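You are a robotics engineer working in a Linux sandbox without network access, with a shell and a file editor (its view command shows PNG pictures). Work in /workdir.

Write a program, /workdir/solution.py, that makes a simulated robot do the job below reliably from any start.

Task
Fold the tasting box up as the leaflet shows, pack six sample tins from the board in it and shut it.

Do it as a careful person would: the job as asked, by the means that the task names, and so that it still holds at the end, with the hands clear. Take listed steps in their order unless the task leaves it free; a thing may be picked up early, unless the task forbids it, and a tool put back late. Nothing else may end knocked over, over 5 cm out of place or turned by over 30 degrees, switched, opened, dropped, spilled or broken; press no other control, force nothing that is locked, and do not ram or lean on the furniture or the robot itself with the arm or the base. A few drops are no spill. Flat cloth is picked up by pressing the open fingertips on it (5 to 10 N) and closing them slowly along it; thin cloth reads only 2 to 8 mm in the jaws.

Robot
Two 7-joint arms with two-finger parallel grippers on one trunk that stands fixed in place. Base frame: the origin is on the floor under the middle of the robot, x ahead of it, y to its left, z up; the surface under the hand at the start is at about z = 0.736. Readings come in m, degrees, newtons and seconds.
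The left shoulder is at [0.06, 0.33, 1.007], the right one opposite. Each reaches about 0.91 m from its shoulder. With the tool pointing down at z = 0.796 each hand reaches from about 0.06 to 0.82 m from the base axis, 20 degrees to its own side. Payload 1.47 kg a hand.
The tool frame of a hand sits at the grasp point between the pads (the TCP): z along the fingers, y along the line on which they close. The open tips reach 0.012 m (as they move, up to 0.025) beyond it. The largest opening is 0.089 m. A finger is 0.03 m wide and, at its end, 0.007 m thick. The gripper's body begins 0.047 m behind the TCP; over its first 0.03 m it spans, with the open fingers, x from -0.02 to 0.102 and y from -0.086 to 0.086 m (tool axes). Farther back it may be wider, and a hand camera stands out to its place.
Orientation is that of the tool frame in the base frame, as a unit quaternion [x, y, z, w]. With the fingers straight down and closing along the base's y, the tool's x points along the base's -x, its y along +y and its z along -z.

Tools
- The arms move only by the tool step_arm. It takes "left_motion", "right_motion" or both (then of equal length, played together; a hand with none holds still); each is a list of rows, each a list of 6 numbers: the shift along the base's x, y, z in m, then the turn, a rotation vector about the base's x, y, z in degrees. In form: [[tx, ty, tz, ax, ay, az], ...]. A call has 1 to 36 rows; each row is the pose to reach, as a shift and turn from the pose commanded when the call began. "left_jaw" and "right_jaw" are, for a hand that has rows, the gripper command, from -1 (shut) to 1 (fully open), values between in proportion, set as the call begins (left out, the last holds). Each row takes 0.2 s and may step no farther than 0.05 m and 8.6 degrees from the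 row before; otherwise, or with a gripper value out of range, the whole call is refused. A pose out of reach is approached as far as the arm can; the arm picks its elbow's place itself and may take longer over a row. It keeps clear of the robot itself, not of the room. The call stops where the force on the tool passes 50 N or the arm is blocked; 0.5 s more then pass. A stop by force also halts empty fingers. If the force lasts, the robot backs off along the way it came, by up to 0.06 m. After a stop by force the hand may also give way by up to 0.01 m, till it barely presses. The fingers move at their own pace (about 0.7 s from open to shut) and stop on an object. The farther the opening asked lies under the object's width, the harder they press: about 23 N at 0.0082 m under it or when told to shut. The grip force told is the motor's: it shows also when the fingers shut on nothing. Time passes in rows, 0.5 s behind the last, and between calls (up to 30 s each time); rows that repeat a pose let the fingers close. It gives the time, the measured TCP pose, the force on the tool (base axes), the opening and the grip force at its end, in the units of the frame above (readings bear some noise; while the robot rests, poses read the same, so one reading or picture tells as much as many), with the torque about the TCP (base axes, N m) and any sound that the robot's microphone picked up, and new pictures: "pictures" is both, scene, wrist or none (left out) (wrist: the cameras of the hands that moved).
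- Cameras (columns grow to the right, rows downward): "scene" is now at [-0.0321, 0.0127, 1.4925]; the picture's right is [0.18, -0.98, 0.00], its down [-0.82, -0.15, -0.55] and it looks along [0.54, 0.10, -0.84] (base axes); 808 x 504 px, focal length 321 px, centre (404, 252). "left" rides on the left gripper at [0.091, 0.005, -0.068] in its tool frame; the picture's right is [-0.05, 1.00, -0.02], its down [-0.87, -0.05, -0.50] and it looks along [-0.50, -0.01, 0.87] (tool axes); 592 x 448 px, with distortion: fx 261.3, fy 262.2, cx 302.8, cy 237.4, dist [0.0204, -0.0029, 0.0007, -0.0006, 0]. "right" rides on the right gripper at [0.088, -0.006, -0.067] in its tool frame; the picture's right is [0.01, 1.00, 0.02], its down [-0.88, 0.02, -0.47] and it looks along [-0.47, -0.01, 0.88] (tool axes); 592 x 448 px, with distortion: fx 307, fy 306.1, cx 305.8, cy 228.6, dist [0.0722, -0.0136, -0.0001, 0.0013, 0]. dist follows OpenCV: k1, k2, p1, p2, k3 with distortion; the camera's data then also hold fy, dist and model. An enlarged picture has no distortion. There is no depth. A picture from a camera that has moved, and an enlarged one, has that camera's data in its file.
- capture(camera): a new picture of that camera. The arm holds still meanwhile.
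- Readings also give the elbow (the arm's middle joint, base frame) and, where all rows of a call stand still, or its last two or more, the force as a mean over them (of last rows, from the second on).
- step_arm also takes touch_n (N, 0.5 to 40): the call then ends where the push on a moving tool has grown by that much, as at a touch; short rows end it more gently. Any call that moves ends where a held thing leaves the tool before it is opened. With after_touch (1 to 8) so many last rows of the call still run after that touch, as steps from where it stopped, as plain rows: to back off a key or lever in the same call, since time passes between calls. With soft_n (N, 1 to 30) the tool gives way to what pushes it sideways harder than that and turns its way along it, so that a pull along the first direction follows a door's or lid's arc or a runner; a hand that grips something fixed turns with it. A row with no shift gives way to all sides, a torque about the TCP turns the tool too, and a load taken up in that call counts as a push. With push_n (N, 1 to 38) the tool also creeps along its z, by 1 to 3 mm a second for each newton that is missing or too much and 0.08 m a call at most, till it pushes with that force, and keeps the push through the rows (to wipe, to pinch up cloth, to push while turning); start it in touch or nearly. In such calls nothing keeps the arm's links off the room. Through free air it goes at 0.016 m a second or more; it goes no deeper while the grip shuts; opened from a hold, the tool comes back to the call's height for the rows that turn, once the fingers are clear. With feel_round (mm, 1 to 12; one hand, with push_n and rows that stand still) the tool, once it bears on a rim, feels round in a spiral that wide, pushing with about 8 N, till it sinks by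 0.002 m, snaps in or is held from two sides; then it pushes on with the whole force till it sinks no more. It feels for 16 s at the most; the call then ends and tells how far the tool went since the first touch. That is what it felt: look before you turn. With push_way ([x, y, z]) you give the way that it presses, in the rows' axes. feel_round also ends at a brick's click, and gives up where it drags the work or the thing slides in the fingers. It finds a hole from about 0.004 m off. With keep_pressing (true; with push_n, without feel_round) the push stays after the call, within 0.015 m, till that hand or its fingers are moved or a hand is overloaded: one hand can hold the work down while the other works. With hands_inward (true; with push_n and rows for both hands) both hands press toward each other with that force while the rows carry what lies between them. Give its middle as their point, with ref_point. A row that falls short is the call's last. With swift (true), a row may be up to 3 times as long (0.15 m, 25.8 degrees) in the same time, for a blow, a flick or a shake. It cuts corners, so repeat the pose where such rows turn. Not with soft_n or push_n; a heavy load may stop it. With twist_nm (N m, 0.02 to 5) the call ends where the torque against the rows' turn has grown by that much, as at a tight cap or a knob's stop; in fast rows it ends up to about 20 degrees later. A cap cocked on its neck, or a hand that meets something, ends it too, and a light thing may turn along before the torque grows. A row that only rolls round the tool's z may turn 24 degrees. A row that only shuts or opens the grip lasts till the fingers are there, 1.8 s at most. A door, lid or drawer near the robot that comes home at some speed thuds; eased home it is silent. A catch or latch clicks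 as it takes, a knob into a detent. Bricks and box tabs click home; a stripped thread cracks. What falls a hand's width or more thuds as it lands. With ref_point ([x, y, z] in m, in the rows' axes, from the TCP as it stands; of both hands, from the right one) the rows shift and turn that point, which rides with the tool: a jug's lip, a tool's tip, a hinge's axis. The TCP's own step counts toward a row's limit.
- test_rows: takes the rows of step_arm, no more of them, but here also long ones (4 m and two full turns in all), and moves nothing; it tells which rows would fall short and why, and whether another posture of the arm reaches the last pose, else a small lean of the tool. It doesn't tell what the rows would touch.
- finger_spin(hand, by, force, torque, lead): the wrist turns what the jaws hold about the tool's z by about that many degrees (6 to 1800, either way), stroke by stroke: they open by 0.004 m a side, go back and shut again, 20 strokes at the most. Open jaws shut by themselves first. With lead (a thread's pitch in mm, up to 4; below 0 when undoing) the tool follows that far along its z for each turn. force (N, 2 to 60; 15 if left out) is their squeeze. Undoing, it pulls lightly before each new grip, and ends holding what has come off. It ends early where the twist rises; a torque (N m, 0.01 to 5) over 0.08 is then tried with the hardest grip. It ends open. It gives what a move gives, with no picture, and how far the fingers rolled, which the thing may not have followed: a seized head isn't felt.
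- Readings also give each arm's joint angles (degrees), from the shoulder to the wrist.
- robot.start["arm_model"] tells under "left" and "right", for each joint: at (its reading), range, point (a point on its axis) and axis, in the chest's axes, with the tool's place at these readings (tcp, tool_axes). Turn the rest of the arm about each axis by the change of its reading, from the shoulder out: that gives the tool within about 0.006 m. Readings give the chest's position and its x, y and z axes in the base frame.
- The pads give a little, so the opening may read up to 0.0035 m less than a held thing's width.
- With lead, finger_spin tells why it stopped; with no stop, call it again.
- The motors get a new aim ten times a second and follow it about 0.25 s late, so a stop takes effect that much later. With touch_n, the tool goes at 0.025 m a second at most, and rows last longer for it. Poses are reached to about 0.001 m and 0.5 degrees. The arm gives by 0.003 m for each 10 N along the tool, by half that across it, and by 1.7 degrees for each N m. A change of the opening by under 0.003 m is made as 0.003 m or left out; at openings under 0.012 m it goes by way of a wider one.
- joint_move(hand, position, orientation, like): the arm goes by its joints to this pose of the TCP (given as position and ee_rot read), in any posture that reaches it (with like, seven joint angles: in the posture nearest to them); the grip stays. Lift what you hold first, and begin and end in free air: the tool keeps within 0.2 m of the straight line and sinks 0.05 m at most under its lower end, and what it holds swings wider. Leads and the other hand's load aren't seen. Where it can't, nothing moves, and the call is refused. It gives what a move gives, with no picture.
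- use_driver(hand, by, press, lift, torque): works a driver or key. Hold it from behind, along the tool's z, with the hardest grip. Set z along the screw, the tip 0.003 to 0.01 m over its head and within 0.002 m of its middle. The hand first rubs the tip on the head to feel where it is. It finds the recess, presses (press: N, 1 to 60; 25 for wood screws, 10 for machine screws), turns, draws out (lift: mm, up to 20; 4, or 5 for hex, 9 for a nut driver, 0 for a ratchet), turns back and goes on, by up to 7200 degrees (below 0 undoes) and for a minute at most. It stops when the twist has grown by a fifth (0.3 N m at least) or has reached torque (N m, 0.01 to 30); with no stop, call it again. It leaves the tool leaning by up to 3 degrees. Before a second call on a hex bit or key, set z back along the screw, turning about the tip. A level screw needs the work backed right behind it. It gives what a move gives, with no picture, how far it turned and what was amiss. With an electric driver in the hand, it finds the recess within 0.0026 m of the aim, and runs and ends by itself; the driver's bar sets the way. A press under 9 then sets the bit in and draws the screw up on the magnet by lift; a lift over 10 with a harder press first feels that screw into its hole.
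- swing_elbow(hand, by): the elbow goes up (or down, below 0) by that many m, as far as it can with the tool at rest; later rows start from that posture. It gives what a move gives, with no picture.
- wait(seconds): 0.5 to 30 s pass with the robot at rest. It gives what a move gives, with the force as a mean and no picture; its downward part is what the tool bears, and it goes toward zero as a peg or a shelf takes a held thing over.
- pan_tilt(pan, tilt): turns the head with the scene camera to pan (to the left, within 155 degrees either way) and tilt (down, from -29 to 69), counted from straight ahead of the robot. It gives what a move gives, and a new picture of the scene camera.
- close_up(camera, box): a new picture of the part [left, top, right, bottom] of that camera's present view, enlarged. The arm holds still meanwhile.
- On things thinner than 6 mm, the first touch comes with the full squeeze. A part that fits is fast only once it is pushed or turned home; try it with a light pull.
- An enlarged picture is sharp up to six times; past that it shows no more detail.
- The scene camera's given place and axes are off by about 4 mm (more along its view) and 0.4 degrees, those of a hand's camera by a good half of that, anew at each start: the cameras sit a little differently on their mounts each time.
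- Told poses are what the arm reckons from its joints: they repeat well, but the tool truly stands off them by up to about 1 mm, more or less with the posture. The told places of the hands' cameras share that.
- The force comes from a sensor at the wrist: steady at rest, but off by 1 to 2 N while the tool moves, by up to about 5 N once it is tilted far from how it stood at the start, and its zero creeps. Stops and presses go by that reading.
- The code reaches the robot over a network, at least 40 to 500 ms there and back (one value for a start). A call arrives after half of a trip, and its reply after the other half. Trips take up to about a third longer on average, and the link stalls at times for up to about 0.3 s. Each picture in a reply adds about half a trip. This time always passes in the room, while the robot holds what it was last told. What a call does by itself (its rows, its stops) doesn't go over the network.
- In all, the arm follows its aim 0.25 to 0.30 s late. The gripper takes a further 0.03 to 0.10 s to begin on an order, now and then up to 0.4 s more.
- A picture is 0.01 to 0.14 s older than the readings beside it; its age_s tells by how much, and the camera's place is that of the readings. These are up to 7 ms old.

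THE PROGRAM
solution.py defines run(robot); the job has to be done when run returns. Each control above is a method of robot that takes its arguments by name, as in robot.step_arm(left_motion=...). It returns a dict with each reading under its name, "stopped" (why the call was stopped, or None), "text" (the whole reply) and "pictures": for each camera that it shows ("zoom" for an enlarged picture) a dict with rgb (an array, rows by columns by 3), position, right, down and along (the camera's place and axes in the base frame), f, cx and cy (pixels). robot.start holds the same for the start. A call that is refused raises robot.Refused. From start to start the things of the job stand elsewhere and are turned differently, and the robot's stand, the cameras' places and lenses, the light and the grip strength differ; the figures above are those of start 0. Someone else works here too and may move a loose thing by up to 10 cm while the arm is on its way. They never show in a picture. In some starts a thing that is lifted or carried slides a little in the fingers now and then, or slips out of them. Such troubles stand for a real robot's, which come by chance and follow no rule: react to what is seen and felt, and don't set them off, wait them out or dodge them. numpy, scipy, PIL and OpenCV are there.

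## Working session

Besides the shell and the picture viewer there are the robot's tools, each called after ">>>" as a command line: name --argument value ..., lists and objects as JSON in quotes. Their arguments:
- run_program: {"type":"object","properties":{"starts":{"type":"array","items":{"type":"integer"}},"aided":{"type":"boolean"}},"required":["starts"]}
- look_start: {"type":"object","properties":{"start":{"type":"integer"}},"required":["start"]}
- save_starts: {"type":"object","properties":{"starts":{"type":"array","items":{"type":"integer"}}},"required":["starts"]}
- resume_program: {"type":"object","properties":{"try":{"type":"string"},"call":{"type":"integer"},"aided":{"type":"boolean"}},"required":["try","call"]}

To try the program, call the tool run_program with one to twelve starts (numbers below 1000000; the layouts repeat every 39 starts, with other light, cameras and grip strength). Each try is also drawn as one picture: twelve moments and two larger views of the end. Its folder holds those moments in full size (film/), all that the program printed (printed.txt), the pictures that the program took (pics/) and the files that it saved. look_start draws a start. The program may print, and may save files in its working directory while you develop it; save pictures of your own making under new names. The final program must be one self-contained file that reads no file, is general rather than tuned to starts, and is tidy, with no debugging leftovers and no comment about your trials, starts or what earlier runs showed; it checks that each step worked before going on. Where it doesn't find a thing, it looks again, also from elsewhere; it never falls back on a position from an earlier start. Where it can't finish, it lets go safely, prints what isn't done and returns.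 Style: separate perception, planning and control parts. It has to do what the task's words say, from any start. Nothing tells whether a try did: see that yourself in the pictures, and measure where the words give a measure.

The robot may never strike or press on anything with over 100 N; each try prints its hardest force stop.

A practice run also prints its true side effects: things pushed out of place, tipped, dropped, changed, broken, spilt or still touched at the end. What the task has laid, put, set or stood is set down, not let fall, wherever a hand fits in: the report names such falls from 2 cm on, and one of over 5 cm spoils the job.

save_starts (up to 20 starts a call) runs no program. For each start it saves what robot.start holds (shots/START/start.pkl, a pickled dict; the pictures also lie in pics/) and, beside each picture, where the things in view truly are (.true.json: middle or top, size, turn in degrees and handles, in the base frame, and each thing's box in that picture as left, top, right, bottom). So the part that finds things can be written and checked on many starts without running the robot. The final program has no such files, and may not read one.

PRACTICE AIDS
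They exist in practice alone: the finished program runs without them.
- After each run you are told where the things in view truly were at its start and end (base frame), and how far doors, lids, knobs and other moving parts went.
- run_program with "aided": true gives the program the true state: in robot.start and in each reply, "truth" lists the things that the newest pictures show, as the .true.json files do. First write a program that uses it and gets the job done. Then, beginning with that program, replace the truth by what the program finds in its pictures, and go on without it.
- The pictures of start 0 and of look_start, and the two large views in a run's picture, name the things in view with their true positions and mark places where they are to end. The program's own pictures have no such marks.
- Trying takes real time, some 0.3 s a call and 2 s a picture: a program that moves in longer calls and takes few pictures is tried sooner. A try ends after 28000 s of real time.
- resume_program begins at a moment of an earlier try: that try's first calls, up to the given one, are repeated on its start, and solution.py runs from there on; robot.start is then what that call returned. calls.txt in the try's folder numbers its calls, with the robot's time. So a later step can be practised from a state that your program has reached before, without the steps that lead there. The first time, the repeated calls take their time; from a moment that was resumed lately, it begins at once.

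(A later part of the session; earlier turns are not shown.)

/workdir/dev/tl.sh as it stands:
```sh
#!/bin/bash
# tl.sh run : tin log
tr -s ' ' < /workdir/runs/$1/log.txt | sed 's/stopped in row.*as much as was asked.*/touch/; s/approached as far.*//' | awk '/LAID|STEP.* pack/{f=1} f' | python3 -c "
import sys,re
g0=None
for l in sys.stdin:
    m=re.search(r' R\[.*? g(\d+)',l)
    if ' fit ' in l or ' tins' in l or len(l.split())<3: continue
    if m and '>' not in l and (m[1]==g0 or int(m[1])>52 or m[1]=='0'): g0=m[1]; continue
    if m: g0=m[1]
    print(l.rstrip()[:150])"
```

```bash
cd /workdir; dev/tl.sh 083_start107 | cut -c1-130 | head -48
```

```text
330 544s LAID
331 545s R[-127.5 -8.4 90.8] F[0.5 0.1 -0.1] g47
337 553s glints 0.13[-79.8 93.9] 0.60[-2.0 -50.3]
337 553s glints 0.14[-262.0 -132.4] 0.14[-262.3 -4.0] 0.16[-204.9 30.7] 0.56[-151.5 -308.1] 0.16[-157.1 -89.8] 0.55[-131.4 -308.5]
346 564s pose [0.5 0.3] [-8.8 -55.7 20.6][-1.0 0.1 0.0] truth [-8.3 -55.8 23.5]88
347 569s R[-8.9 -55.6 90.9] F[0.7 0.1 0.2] g38
350 574s R[-9.1 -56.0 25.2] F[0.4 0.1 0.4] g23
355 581s R[-246.2 -76.6 32.1] F[0.4 0.3 0.8] g23 > touch
356 582s R[-246.2 -76.6 32.3] F[0.6 0.0 0.4] g31
363 588s glints 0.12[-81.9 95.7]
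363 588s glints 0.14[-262.1 -132.3] 0.15[-262.4 -3.9] 0.73[-246.0 -82.9] 0.16[-203.0 30.9] 0.55[-151.6 -308.0] 0.16[-157.2 -89.8] 
372 599s pose [0.4 0.3] [-246.5 -75.3 28.2][-1.0 -0.0 0.0] truth [-245.6 -75.8 30.5]88
372 599s FLIP
376 608s R[-238.4 -74.4 26.0] F[0.6 -0.1 0.3] g39
381 614s R[-240.1 -77.5 34.0] F[0.1 -0.2 0.9] g39 > touch
382 615s R[-240.8 -77.5 34.5] F[0.6 0.0 0.6] g47
389 624s glints 0.13[-82.0 95.7]
389 624s glints 0.14[-261.8 -132.4] 0.16[-262.1 -4.0] 0.53[-256.5 -73.8] 0.15[-202.8 30.9] 0.55[-155.3 -308.4] 0.16[-156.9 -89.8] 
398 636s pose [0.3 0.3] [-132.0 -16.9 18.9][-0.5 -0.9 0.0] truth [-131.7 -16.6 20.5]88
402 646s R[-131.7 -16.9 17.2] F[0.5 0.0 0.1] g39
407 655s R[-245.6 -77.4 51.1] F[0.2 -0.1 1.6] g39 > touch
408 656s R[-246.5 -77.1 51.6] F[0.8 -0.5 0.3] g47
415 664s glints 0.13[-79.8 93.9]
415 664s glints 0.12[-262.0 -132.3] 0.15[-262.3 -4.0] 0.23[-254.2 -79.5] 0.14[-200.8 29.1] 0.55[-155.7 -306.4] 0.16[-157.1 -89.8] 
424 676s pose [0.2 0.1] None truth [-205.6 14.7 22.5]0
429 687s R[-159.8 -103.5 15.7] F[0.7 0.1 0.1] g40
434 694s R[29.4 -51.4 8.5] F[0.5 0.0 0.5] g40 > touch
435 695s R[29.3 -51.3 9.4] F[0.6 -0.3 0.0] g48
441 704s R[-206.2 16.5 15.2] F[0.7 0.3 0.5] g40
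446 711s R[30.1 51.3 7.8] F[0.8 -0.2 0.4] g40 > touch
447 712s R[29.9 52.0 8.9] F[0.9 -0.4 0.1] g48
456 724s glints 0.14[-80.5 96.9] 0.15[-75.7 115.3] 0.14[-55.7 114.6]
456 724s glints 0.13[-263.3 -130.9] 0.16[-261.7 -2.5] 0.23[-254.8 -78.2] 0.55[-159.4 -308.5] 0.55[-135.3 -308.9] 0.15[-75.5 -335.0
465 736s pose [0.1 0.2] None truth [29.4 49.7 15.5]0
473 751s glints 0.13[-80.5 96.9] 0.14[-77.7 115.2]
473 751s glints 0.13[-263.4 -130.9] 0.15[-261.8 -2.6] 0.23[-254.8 -78.3] 0.55[-155.6 -308.3] 0.55[-135.5 -309.0] 0.15[-75.6 -335.1
482 761s pose [0.5 1.4] [-253.8 -73.7 45.5][-0.0 -0.1 1.0] truth [-257.7 -80.5 22.5]180
486 772s R[-254.0 -74.1 40.9] F[0.6 0.0 0.4] g40
491 779s R[29.0 0.4 10.8] F[0.6 -0.3 0.4] g40 > touch
492 780s R[29.1 0.4 11.7] F[0.5 0.0 0.1] g48
499 787s glints 0.14[-80.2 93.0] 0.12[-75.6 113.3] 0.13[-55.7 116.6] 0.13[11.2 42.8]
499 787s glints 0.14[-263.5 -130.9] 0.16[-261.8 -2.6] 0.53[-255.3 -72.3] 0.55[-153.6 -308.1] 0.55[-135.6 -309.0] 0.15[-75.7 -335.1
508 798s pose [0.6 1.3] [-257.9 -80.4 21.1][0.0 -0.0 -1.0] truth [-257.7 -80.5 22.5]180
512 808s R[-257.3 -78.9 17.2] F[0.9 0.3 0.2] g39
517 817s R[-157.5 -105.7 29.4] F[0.7 -0.1 0.9] g39 > touch
518 818s R[-158.1 -105.7 30.0] F[1.2 -0.0 0.4] g47
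525 826s glints 0.12[-82.4 94.8] 0.13[-57.6 114.5] 0.13[10.7 50.8]
525 826s glints 0.14[-263.4 -130.9] 0.15[-261.8 -2.5] 0.73[-170.3 -114.8] 0.55[-155.6 -308.3] 0.55[-135.5 -308.9] 0.15[-75.7 -335.
```

```bash
cd /workdir && ls && wc -l src/*.py
```

```text
__pycache__
bak
dev
pics
runs
shots
solution.py
src
start0
view
  232 src/a_geometry.py
  447 src/b_perception.py
  121 src/c_planning.py
  263 src/c_ways.py
  184 src/d_control.py
  536 src/e_job.py
 1783 total
```

```bash
cd /workdir && cat src/e_job.py
```

```text
# ======================================================================================
# Control: the job
# ======================================================================================

class Job:
    """The steps of the job. The box lies with its lid to the left, and its front toward the tins."""

    GAZES = ((18, 53), (0, 48), (35, 58))

    def __init__(self, robot):
        self.robot, self.rig = robot, Rig(robot)
        self.left, self.right = self.rig.arms
        self.eyes = Eyes(robot, self.rig.solids)
        self.box = Box((500, 150, 738), 90)
        self.gaze = self.holding = self.anchor = self.stands = None

    # ---- moving in the box frame

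    def go(self, arm, *way, **options):
        """Move through poses of the box frame; a stop on the way is a failure unless a touch was sought."""
        stopped = arm.go(*[self.box.pose(pose) for pose in way], **options)
        if stopped and "touch_n" not in options:
            raise Failure(f"the {arm.name} hand was stopped: {stopped}")
        return stopped

    def hover(self, arm, pose, gap=None, height=105):
        arm.travel(self.box.pose(pose), self.box.level + height, gap)

    def approach(self, arm, pose, gap, height=105):
        """Come down on a pose from above, after a last look at the box."""
        self.hover(arm, pose, gap, height)
        self.relocate(strictly=self.holding is None)
        self.go(arm, raised(pose, 4), pose, step=12)

    def grip(self, arm, gap):
        arm.go(arm.aim, gap=gap)

    def force(self, arm):
        return arm.force @ self.box.R

    def stand_by(self, arm):
        if self.holding and self.holding[0] is arm:
            self.holding = None
        self.hover(arm, standby_pose(self.box, arm.side))

    def note_hold(self, arm, *spot):
        self.holding, self.anchor = (arm, *spot), arm.pose.p

    def hold(self, arm, u, v, lean=35):
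        """Pin the card to the table with shut fingers."""
        if self.holding != (arm, u, v):
            self.stand_by(self.rig.other(arm))
            self.holding = None
            self.approach(arm, hold_pose(arm.side, u, v, lean), 0)
            self.note_hold(arm, u, v)
            arm.go(*[arm.aim] * 5, push_n=34, soft_n=1, keep_pressing=True, push_way=[0, 0, -1])
            arm.aim = arm.pose
            self.relocate(strictly=True)

    def let_go(self):
        """Open what is pinched or caught and lift both hands off, the one that holds the box last."""
        last = self.holding[0] if self.holding else self.right
        for arm in (self.rig.other(last), last):
            if 1.5 < arm.gap < 19:
                self.grip(arm, arm.gap + 20)
            if arm.gap > 1.5 and arm.rise(self.box.level + 85, touch_n=8):
                self.grip(arm, OPEN)
            arm.rise(self.box.level + 125)
        self.holding = None

    def park(self, *arms):
        for arm in arms:
            arm.park(self.box.level + 170)

    # ---- looking

    def survey(self):
        """With the hands out of the way, map the table and find the box on it."""
        self.let_go()
        self.park(*self.rig.arms)
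        for gaze in self.GAZES:
            if gaze != self.gaze:
                self.robot.pan_tilt(pan=gaze[0], tilt=gaze[1])
                self.gaze = gaze
            try:
                self.box = self.eyes.survey(self.box)
                return
            except Failure as trouble:
                print(f"{trouble}; looking again")
        raise Failure("the box was not found")

    def relocate(self, strictly=False):
        """Follow the box's small shifts. A hand that holds it tells most of them, as it goes along."""
        if self.holding:
            place = self.holding[0].pose.p
            self.box, self.anchor = self.box.moved(*(place - self.anchor)[:2], 0), place
        found = self.eyes.track(self.box, 6 if self.holding else 12)
        if found is None and strictly:
            raise Failure("the box is not where it was")
        self.box = found or self.box

    def check_raised(self, name, least):
        self.box = self.eyes.best_fold(self.box, [{name: angle} for angle in range(0, 111, 5)])
        if self.box.folds[name] < least:
            raise Failure(f"the {name} stands at only {self.box.folds[name]} degrees")

    def look_down(self, arm, point, camera):
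        """A picture by a hand's camera, with the fingertips at a point of the box frame."""
        self.hover(arm, placed(point, attitude(camera)), OPEN)
        self.rig.wait(0.5)
        return self.eyes.view(arm.name)

    def touch_level(self, arm):
        """The table's height, as this arm feels it through the blank."""
        pose = drag_pose(self.box, Grip(arm.side, (0, 0), True))
        self.approach(arm, raised(pose, 28), 0)
        if not self.go(arm, raised(pose, -25), touch_n=5):
            raise Failure("the table was not felt")
        arm.go(*[arm.aim] * 5, push_n=6, push_way=[0, 0, -1])
        arm.aim, level = arm.pose, arm.tip_height - CARD
        self.relocate(strictly=True)
        self.park(arm)
        return level

    def feel_table(self):
        self.survey()
        self.box = self.box.at(np.append(self.box.origin[:2], self.touch_level(self.right)), self.box.yaw)
        self.survey()
        self.left.correct(Z * (self.touch_level(self.left) - self.box.level))

    def calibrate(self):
        """Look at the blank with all cameras, those of the hands from two opposite sides."""
        self.make_room(TRAY_WORK, (30, 40, 50, 60))
        views = [self.eyes.outline(self.box).view]
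        for arm, u, way in ((self.left, 110, U), (self.right, -120, V)):
            views += [self.look_down(arm, u * U + 30 * camera + 150 * Z, camera) for camera in (-way, way)]
            self.stand_by(arm)
        before = self.box
        self.relocate(strictly=True)
        if np.linalg.norm(self.box.origin - before.origin) > 2:
            raise Failure("the blank was moved")
        self.box, error = self.eyes.calibrate(before, views)
        self.left.correct(error)

    # ---- placing the box

    def make_room(self, needs, slacks=(8, 11, 14, 18, 22, 30)):
        """Bring the box to where both hands can work on it."""
        for slack in slacks:
            self.survey()
            goal = better_place(self.box, needs, self.eyes.table, slack)
            if goal is None:
                return
            if self.box.has_tray:
                self.carry(goal)
            else:
                self.drag(goal)
        raise Failure("the box did not get to where it can be worked on")

    def drag(self, goal):
        """Slide the blank under the fingertips of both hands."""
        slide = plan_drag(self.box, goal, self.eyes.table)
        grips = dict(zip((self.right, self.left), slide.grips))

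        def move(frames, heights, step):
            ways = {arm: [frame.pose(raised(drag_pose(frame, grip), z)) for frame in frames]
                    for (arm, grip), z in zip(grips.items(), heights)}
            if self.rig.move(ways, step=step):
                raise Failure("the blank did not slide")

        for arm, grip in grips.items():
            self.hover(arm, drag_pose(self.box, grip), 0)
        self.relocate(strictly=True)
        move([self.box], (6, 6), 20)
        heights = np.array([-4.0, -4.0])
        stages = [([self.box], 3)] * 2 + [(slide.frames[k:k + 4], 20) for k in range(0, len(slide.frames), 4)]
        for frames, step in stages:
            move(frames, heights, step)
            if min(arm.tip_height for arm in grips) < self.box.level + CARD / 3:
                return
            heights -= [(15 - arm.force[2]) / 4 for arm in grips]
        self.rig.move({arm: [arm.shifted(np.clip(arm.aim.p - arm.pose.p, -10, 10) * (1, 1, 0))] for arm in grips})

    def pinch_front(self, v):
        self.approach(self.right, pinch_pose(v), 30)
        self.grip(self.right, 0)
        if not 4 < self.right.gap < 14:
            raise Failure("the front wall is not between the fingers")
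        self.note_hold(self.right)

    def carry(self, goal):
        """Slide the finished tray by its front wall."""
        slide = plan_slide(self.box, goal, [Grip(-1, (-66, 0), False)], self.eyes.table)
        self.pinch_front(0)
        self.right.go(*[frame.pose(pinch_pose(0)) for frame in slide.frames], laden=True)

    # ---- folding

    def lift_edge(self, arm, flap, top):
        """Press a finger pad on the cut edge of a flat flap, take it up by friction and let it spring back."""
        for squeeze, sink in ((12, 0.2), (14, 0.9), (16, 0.2)):
            self.approach(arm, edge_pose(flap, 0, -5, 5), EDGE_GAP)
            arm.aim, unloaded = arm.pose, self.force(arm)
            self.go(arm, edge_pose(flap, 0, -4, -1), step=3)
            height = self.box.where(arm.pose)[2] - edge_pose(flap, 0, 0, 0).p[2] - sink
            bite = [(0, -4), (0, -1), (0, 2), (0, 4), (0, 5), (2, 6), (4, 7), (7, 8)]
            self.go(arm, *[edge_pose(flap, angle, depth, height) for angle, depth in bite])
            depth = 8 + np.clip((squeeze - (self.force(arm) - unloaded) @ flap.out) / 1.4, -1, 5)
            self.go(arm, *[edge_pose(flap, angle, depth, height) for angle in sweep(8, 36, 5)])
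            if (self.force(arm) - unloaded) @ flap.out > 2:
                lack = np.clip((arm.aim.p - arm.pose.p)[2] + 2, 0, 4)
                way = [raised(edge_pose(flap, angle, depth, height), lack) for angle in (*sweep(40, top, 5), top, top)]
                self.go(arm, *way, raised(edge_pose(flap, top, -12, 0), 8))
                return
        raise Failure("the flap slips off the finger")

    def keep_bent(self, arm, pose, seconds):
        """A crease sets while it is held. The arm gives under the load, so it is sent on by what it lacks."""
        for _ in range(round(seconds / 1.5)):
            lack = np.clip(self.box.pose(pose).p - arm.pose.p, -5, 5)
            arm.go(*[arm.shifted(lack * (np.linalg.norm(arm.force) < 25))] * 4)

    def crease(self, name, flap, peak, dwell):
        """Lift a flap, and bend it so far over that it springs back to where it is wanted."""
        arm, way = self.left, bend_way(flap, peak)
        if self.box.folds[name] < 15:
            self.lift_edge(arm, flap, 52)
            self.box = self.box.bent({name: rest_angle(52)})
        else:
            self.hover(arm, way[0], HOOK_GAP)
        self.relocate()
        self.go(arm, *way, gap=HOOK_GAP, step=15)
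        self.keep_bent(arm, push_pose(flap, peak - 3, 4), dwell)
        self.go(arm, *ease_way(flap, peak))
        ears = [ear for ear, panel in PANELS.items() if panel.parent == name]
        self.box = self.box.bent({name: rest_angle(peak) + dwell, **dict.fromkeys(ears, -35)})
        self.stand_by(arm)
        self.relocate()
        self.check_raised(name, 45)

    def fold_side(self, sign):
        self.hold(self.right, -25, -45 * sign)
        self.crease(f"{SIDES[sign]} side", Flap(12, 86.5 * sign, sign * V, 48.2), 163, 6)

    def fold_ear(self, arm, sign, end, peak=163):
        """Swing an ear of an upright side in, far enough for it to stay at a right angle."""
        def way(*angles):
            return [ear_pose(sign, end, angle) for angle in angles]

        self.approach(arm, *way(-58), 0, 95)
        if self.go(arm, *way(*sweep(-45, 60, 13)), touch_n=8):
            raise Failure("the ear is stuck")
        self.go(arm, *way(*sweep(72, peak, 13), *[peak] * 5, *sweep(peak - 18, 76, 20)), raised(*way(76), 55))
        self.box = self.box.bent({f"{SIDES[sign]} {'back' if end > 0 else 'front'} ear": 88})

    def fold_back_ear(self, sign):
        self.hold(self.right, -25, 45)
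        self.fold_ear(self.left, sign, 1)

    def fold_front_ear(self, sign):
        self.hold(self.left, 45, 0)
        self.fold_ear(self.right, sign, -1)
        self.relocate()
        self.go(self.right, *nudge_way(sign))

    def fold_front_wall(self):
        arm, ways = self.right, front_up_way()
        self.hold(self.left, 45, 0)
        if self.box.folds["rim"] + self.box.folds["inner wall"] < 12:
            self.lift_edge(arm, Flap(-119.5, 0, -U, 49.5), 58)
            self.box = self.box.bent({"rim": 4, "inner wall": 15})
        else:
            self.hover(arm, ways[0][0], HOOK_GAP, 130)
        self.relocate()
        for way in ways:
            self.go(arm, *way, gap=HOOK_GAP, step=20)
        self.box = self.box.bent(FRONT_STATES["creased"])
        arm.rise(arm.aim.p[2] + 35)
        self.stand_by(arm)
        if self.front_state() == "flat":
            raise Failure("the front wall still lies flat")

    def front_state(self):
        self.box = self.eyes.best_fold(self.box, FRONT_STATES.values())
        return next(state for state, folds in FRONT_STATES.items() if folds.items() <= self.box.folds.items())

    def roll_front_wall(self, way, gap):
        """Roll the inner wall over the ears, let the rim's crease set, squeeze the wall home and wipe its tabs down."""
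        arm = self.right
        self.hover(arm, way[0], gap, 135)
        self.go(arm, *way, step=15)
        self.keep_bent(arm, way[-1], 4.5)
        self.go(arm, *lock_way(), step=6, gap=LOCK_GAP)
        self.rig.wait(5)
        for _ in range(3):
            self.go(arm, *[inner_pad_pose(-59, 6, 0, 12)] * 3, step=4, gap=0)
            home = arm.gap < 13
            self.go(arm, *[inner_pad_pose(-60, 11, 0, 20)] * 2, gap=max(20, arm.gap + 7))
            if home:
                self.go(arm, inner_pad_pose(-62, 10, 0, 20), inner_pad_pose(-62, 5, 0, 20), inner_pad_pose(-56, 5, 0, 20), step=1.5)
                self.go(arm, inner_pad_pose(-52, 7, 0, 32), gap=32)
                return
        raise Failure("the inner wall did not go home")

    def lock_front_wall(self):
        """Bring the inner wall down behind the front wall and press its tabs into their slots."""
        arm = self.right
        self.hold(self.left, 45, 0)
        state = self.front_state()
        if state != "down":
            self.relocate()
            self.roll_front_wall(*((reroll_way(), REROLL_GAP) if state == "curled" else (roll_way(), ROLL_GAP)))
        if self.rig.clicks < 2:
            self.stand_by(arm)
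            if self.front_state() != "down":
                raise Failure("the inner wall sprang out again")
        self.box = self.box.squared([*FRONT_STATES["down"], "left side", "right side", "left front ear", "right front ear"])
        for v, z in ((FRONT_V, 43), (FRONT_V, 36), (47, 38), (-47, 38)):
            self.approach(arm, placed((-62, v, 56), attitude(-V)), 0, 90)
            self.go(arm, *[placed((-62, v, z), attitude(-V))] * 6, step=2)
            if self.rig.clicks >= 2:
                return
        self.stand_by(arm)
        self.front_state()
        raise Failure("the tabs did not click into their slots")

    def fold_wing(self, sign):
        self.hold(self.right, 150, -40 * sign, 26)
        self.crease(f"{SIDES[sign]} wing", Flap(197, 82.3 * sign, sign * V, 39.6), 162, 5)

    def fold_tuck(self):
        """The front flap is left standing out a little: its spring is what holds the lid shut."""
        self.hold(self.right, 150, 40, 26)
        self.crease("tuck", Flap(245, -25, U, 41), 143, 0)

    def raise_back_wall(self):
        """Lift the lid by a wing till a finger gets under it, then push the back wall upright."""
        arm = self.left
        self.holding = None
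        self.pinch_front(-35)
        if self.box.folds["back wall"] < 15:
            self.approach(arm, wing_pose(0), 24)
            self.grip(arm, 0)
            self.box = self.box.bent(LID_STATES["lifted"])
            self.go(arm, *[wing_pose(a) for a in (*sweep(0, 64, 7), *[64] * 14, *sweep(64, 28, 7))])
            self.grip(arm, 24)
            arm.go(arm.shifted(-45 * arm.aim.R[:, 2]))
        way = lid_up_way(92)
        self.hover(arm, way[0], 0, 170)
        self.relocate()
        self.go(arm, *way, step=30)
        self.rig.wait(4)
        self.go(arm, *way[::-1], step=30)
        self.box = self.box.bent(LID_STATES["raised"])
        self.stand_by(arm)
        self.check_raised("back wall", 30)
        self.let_go()

    # ---- packing

    def pack(self):
        """Fill the free places in the box, and look at it and the table again whenever something is amiss."""
        missed = []

        def misses(tin):
            return sum(apart(tin, place) < 15 for place in missed)

        for _ in range(14):
            sights, slots = self.look_for_tins(), self.box.world(SLOTS)
            tins = self.standing_tins(*sights)
            if sum(self.box.has_room_at(tin) for tin in tins) == len(SLOTS):
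                return
            tins = [tin for tin in tins if misses(tin) < 2]
            fallen = len(tins) < len(SLOTS) and next((tin for tin in self.fallen_tins(sights, tins) if misses(tin[0]) < 3), None)
            if fallen:
                missed += [] if self.rescue(*fallen, tins) else [fallen[0]]
                continue
            packed = [tin for tin in tins if min(apart(tin, slot) for slot in slots) < 7]
            loose = sorted((tin for tin in tins if min(apart(tin, slot) for slot in slots) >= 7), key=self.box.beyond_walls)
            if not loose:
                raise Failure(f"only {len(packed)} tins were found")
            while loose and len(packed) < len(SLOTS):
                tin = loose.pop(0)
                slot = emptiest(slots, packed + loose, 42)
                if not self.transfer(tin, slot, packed + loose):
                    missed.append(tin)
                    break
                packed.append(slot)
        raise Failure("the tins did not all get into the box")

    def look_for_tins(self):
        """Pictures of the box from above and of the table, each with the rectangle to be searched in it."""
        self.park(self.left)
        above = self.look_down(self.right, 25 * U + 150 * Z, -U)
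        self.park(self.right)
        self.relocate(strictly=True)
        corners = np.array([(x, y, self.box.level + 30) for x, y in product(*TIN_AREA.T)])
        return (above, self.box.origin[:2] - 150, self.box.origin[:2] + 150), (self.eyes.zoom(corners, 0), *TIN_AREA)

    def standing_tins(self, above, around):
        inside = [tin for tin in self.eyes.tins(*above, self.box) if self.box.holds(tin)]
        outside = [tin for tin in self.eyes.tins(*around, self.box) if not self.box.holds(tin) and in_reach(tin)]
        self.stands = self.stands or sorted(outside, key=self.box.beyond_walls, reverse=True)
        return inside + outside

    def transfer(self, tin, slot, others):
        """Move an upright tin to a place in the box, after a close look at it."""
        grasp = plan_grasp(tin, Z, others, self.box, self.eyes.table)
        self.right.travel(grasp.at(tin), self.box.level + 115, grasp.gap)
        rings = find_rings(self.eyes.view(self.right.name), tin[:2] - 36, tin[:2] + 36, tin[2] + TIN_HEIGHT / 2)
        return bool(rings) and self.move_tin(grasp.at(np.append(rings[0], tin[2])), grasp.gap, slot_pose(self.box, slot), 88)

    def fallen_tins(self, sights, standing):
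        """The middle and the axis of each tin that is not among the standing ones, from looks at it from three sides."""
        glints, known = [glint for sight in sights for glint in self.eyes.glints(*sight, self.box)], list(standing)
        for _, place in sorted(glints, key=lambda glint: -glint[0]):
            if in_reach(place) and all(apart(place, other) > 24 for other in known):
                known.append(place)
                views = [self.look_down(self.right, *look) for look in looks_round(self.box, place)]
                found = TinFit(views, standing).pose(place)
                if found:
                    yield found

    def rescue(self, middle, axis, others):
        """Stand a fallen tin on the board again; if it is upright after all, pack it."""
        grasp = plan_grasp(middle, axis, others, self.box, self.eyes.table)
        if axis[2] > 0.95:
            goal = slot_pose(self.box, emptiest(self.box.world(SLOTS), others, 42))
        else:
            goal = righting_pose(self.box, emptiest(self.stands or [middle], others, 70), grasp, axis)
        self.right.travel(grasp.at(middle), self.box.level + 115, grasp.gap)
        return self.move_tin(grasp.at(middle), grasp.gap, goal, 110)

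    def move_tin(self, source, gap, goal, height):
        """Grip the tin below the hand, carry it at this height and set it down. If it cannot get there, it is put back."""
        arm = self.right
        if not arm.go(raised(source, 50), raised(source, 26), step=12) and not arm.go(source, touch_n=8):
            self.grip(arm, 0)
        if not arm.laden:
            self.grip(arm, gap)
            return False
        try:
            if not self.bear(goal, height):
                return False
            self.relocate(strictly=True)
            return self.set_down(goal)
        finally:
            if self.bear(source, height):
                self.set_down(source)

    def bear(self, pose, height):
        """Carry the held tin to above a pose. Tells whether it is still held."""
        arm, above = self.right, Pose(np.append(pose.p[:2], self.box.level + height), pose.R)
        if arm.laden:
            arm.rise(above.p[2], laden=True)
        return arm.laden and not arm.go(*arm.swing(above), step=30, laden=True)

    def set_down(self, pose):
        arm = self.right
        arm.go(raised(pose, 26), step=12, laden=True)
        if not arm.laden:
            return False
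        arm.go(raised(pose, -5), touch_n=4, laden=True)
        self.grip(arm, arm.gap + 8)
        return arm.pose.p[2] < pose.p[2] + 8

    # ---- shutting

    def shut(self):
        """The left hand swings the lid down while the right one steers its front flap in."""
        left, right = self.left, self.right
        self.approach(right, front_tip_pose(-68, 52), 0)
        self.go(right, front_tip_pose(-68, 44), step=4)
        self.note_hold(right)
        way = lid_up_way(90)
        self.hover(left, way[0], 0, 170)
        self.relocate()
        self.go(left, *way, step=30)
        self.go(left, lid_pose(90, 12, 65), *[lid_pose(90, a, 62 + a / 5, 49 - 0.27 * a) for a in sweep(15, 54, 6)], step=15)
        left.go(*[left.aim] * 3, gap=STRADDLE_GAP)
        self.go(left, straddle_pose(52, 6), straddle_pose(58, 4), straddle_pose(58), step=12)
        self.box = self.box.bent({"back wall": 89, "lid": 58})
        self.go(right, front_tip_pose(-70, 56), front_tip_pose(-105, 60), front_tip_pose(-100, 118), tuck_pose(58, 30), step=15)
        self.go(right, *[tuck_pose(58, tuck) for tuck in sweep(40, 112, 10)])
        steps = [(61, 112), (64, 112), (67, 112), (70, 113), (72, 113), (74, 113), (76, 111), (78, 108)]
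        self.rig.move({left: [self.box.pose(straddle_pose(lid)) for lid, _ in steps],
                       right: [self.box.pose(tuck_pose(lid, tuck)) for lid, tuck in steps]})
        self.go(right, front_tip_pose(-75, 58), front_tip_pose(-110, 62), step=10)
        self.go(left, *[straddle_pose(lid) for lid in sweep(80, 96, 2)])
        self.rig.wait(4)
        left.go(left.shifted(55 * Z), step=5)
        self.box = self.box.bent({**LID_STATES["shut"], "tuck": 88})
        self.let_go()
        self.park(left, right)
        self.rig.wait(3)
        self.check_raised("lid", 85)

    # ---- the whole

    def attempt(self, needs, step, *args):
        """Do a step; where it fails, free the hands, see to the box's place and try again."""
        for tries_left in (3, 2, 1, 0):
            try:
                if tries_left < 3 and needs:
                    self.make_room(needs)
                return step(*args)
            except Failure as trouble:
                if not tries_left:
                    raise
                print(f"{trouble}; trying again")

    def steps(self):
        """The job's parts, each with its steps and the room that these need."""
        tray = [(None, self.feel_table), (None, self.calibrate), (None, self.make_room, TRAY_WORK),
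                *[(TRAY_WORK, self.fold_side, sign) for sign in (1, -1)],
                *[(TRAY_WORK, self.fold_back_ear, sign) for sign in (-1, 1)],
                *[(TRAY_WORK, self.fold_front_ear, sign) for sign in (1, -1)],
                (TRAY_WORK, self.fold_front_wall), (TRAY_WORK, self.lock_front_wall)]
        lid = [(None, self.make_room, LID_WORK), *[(LID_WORK, self.fold_wing, sign) for sign in (1, -1)],
               (LID_WORK, self.fold_tuck), (LID_WORK, self.raise_back_wall)]
        return {"folding the box": tray + lid, "packing the tins": [(LID_WORK, self.pack)],
                "shutting the lid": [(LID_WORK, self.shut)]}


def run(robot):
    job = Job(robot)
    parts = job.steps()
    try:
        for part, steps in list(parts.items()):
            for step in steps:
                job.attempt(*step)
            del parts[part]
        print("The box is folded, packed and shut.")
    except (Failure, robot.Refused) as trouble:
        print(f"Gave up: {trouble}. Not done: {', '.join(parts)}.")
        job.let_go()
```

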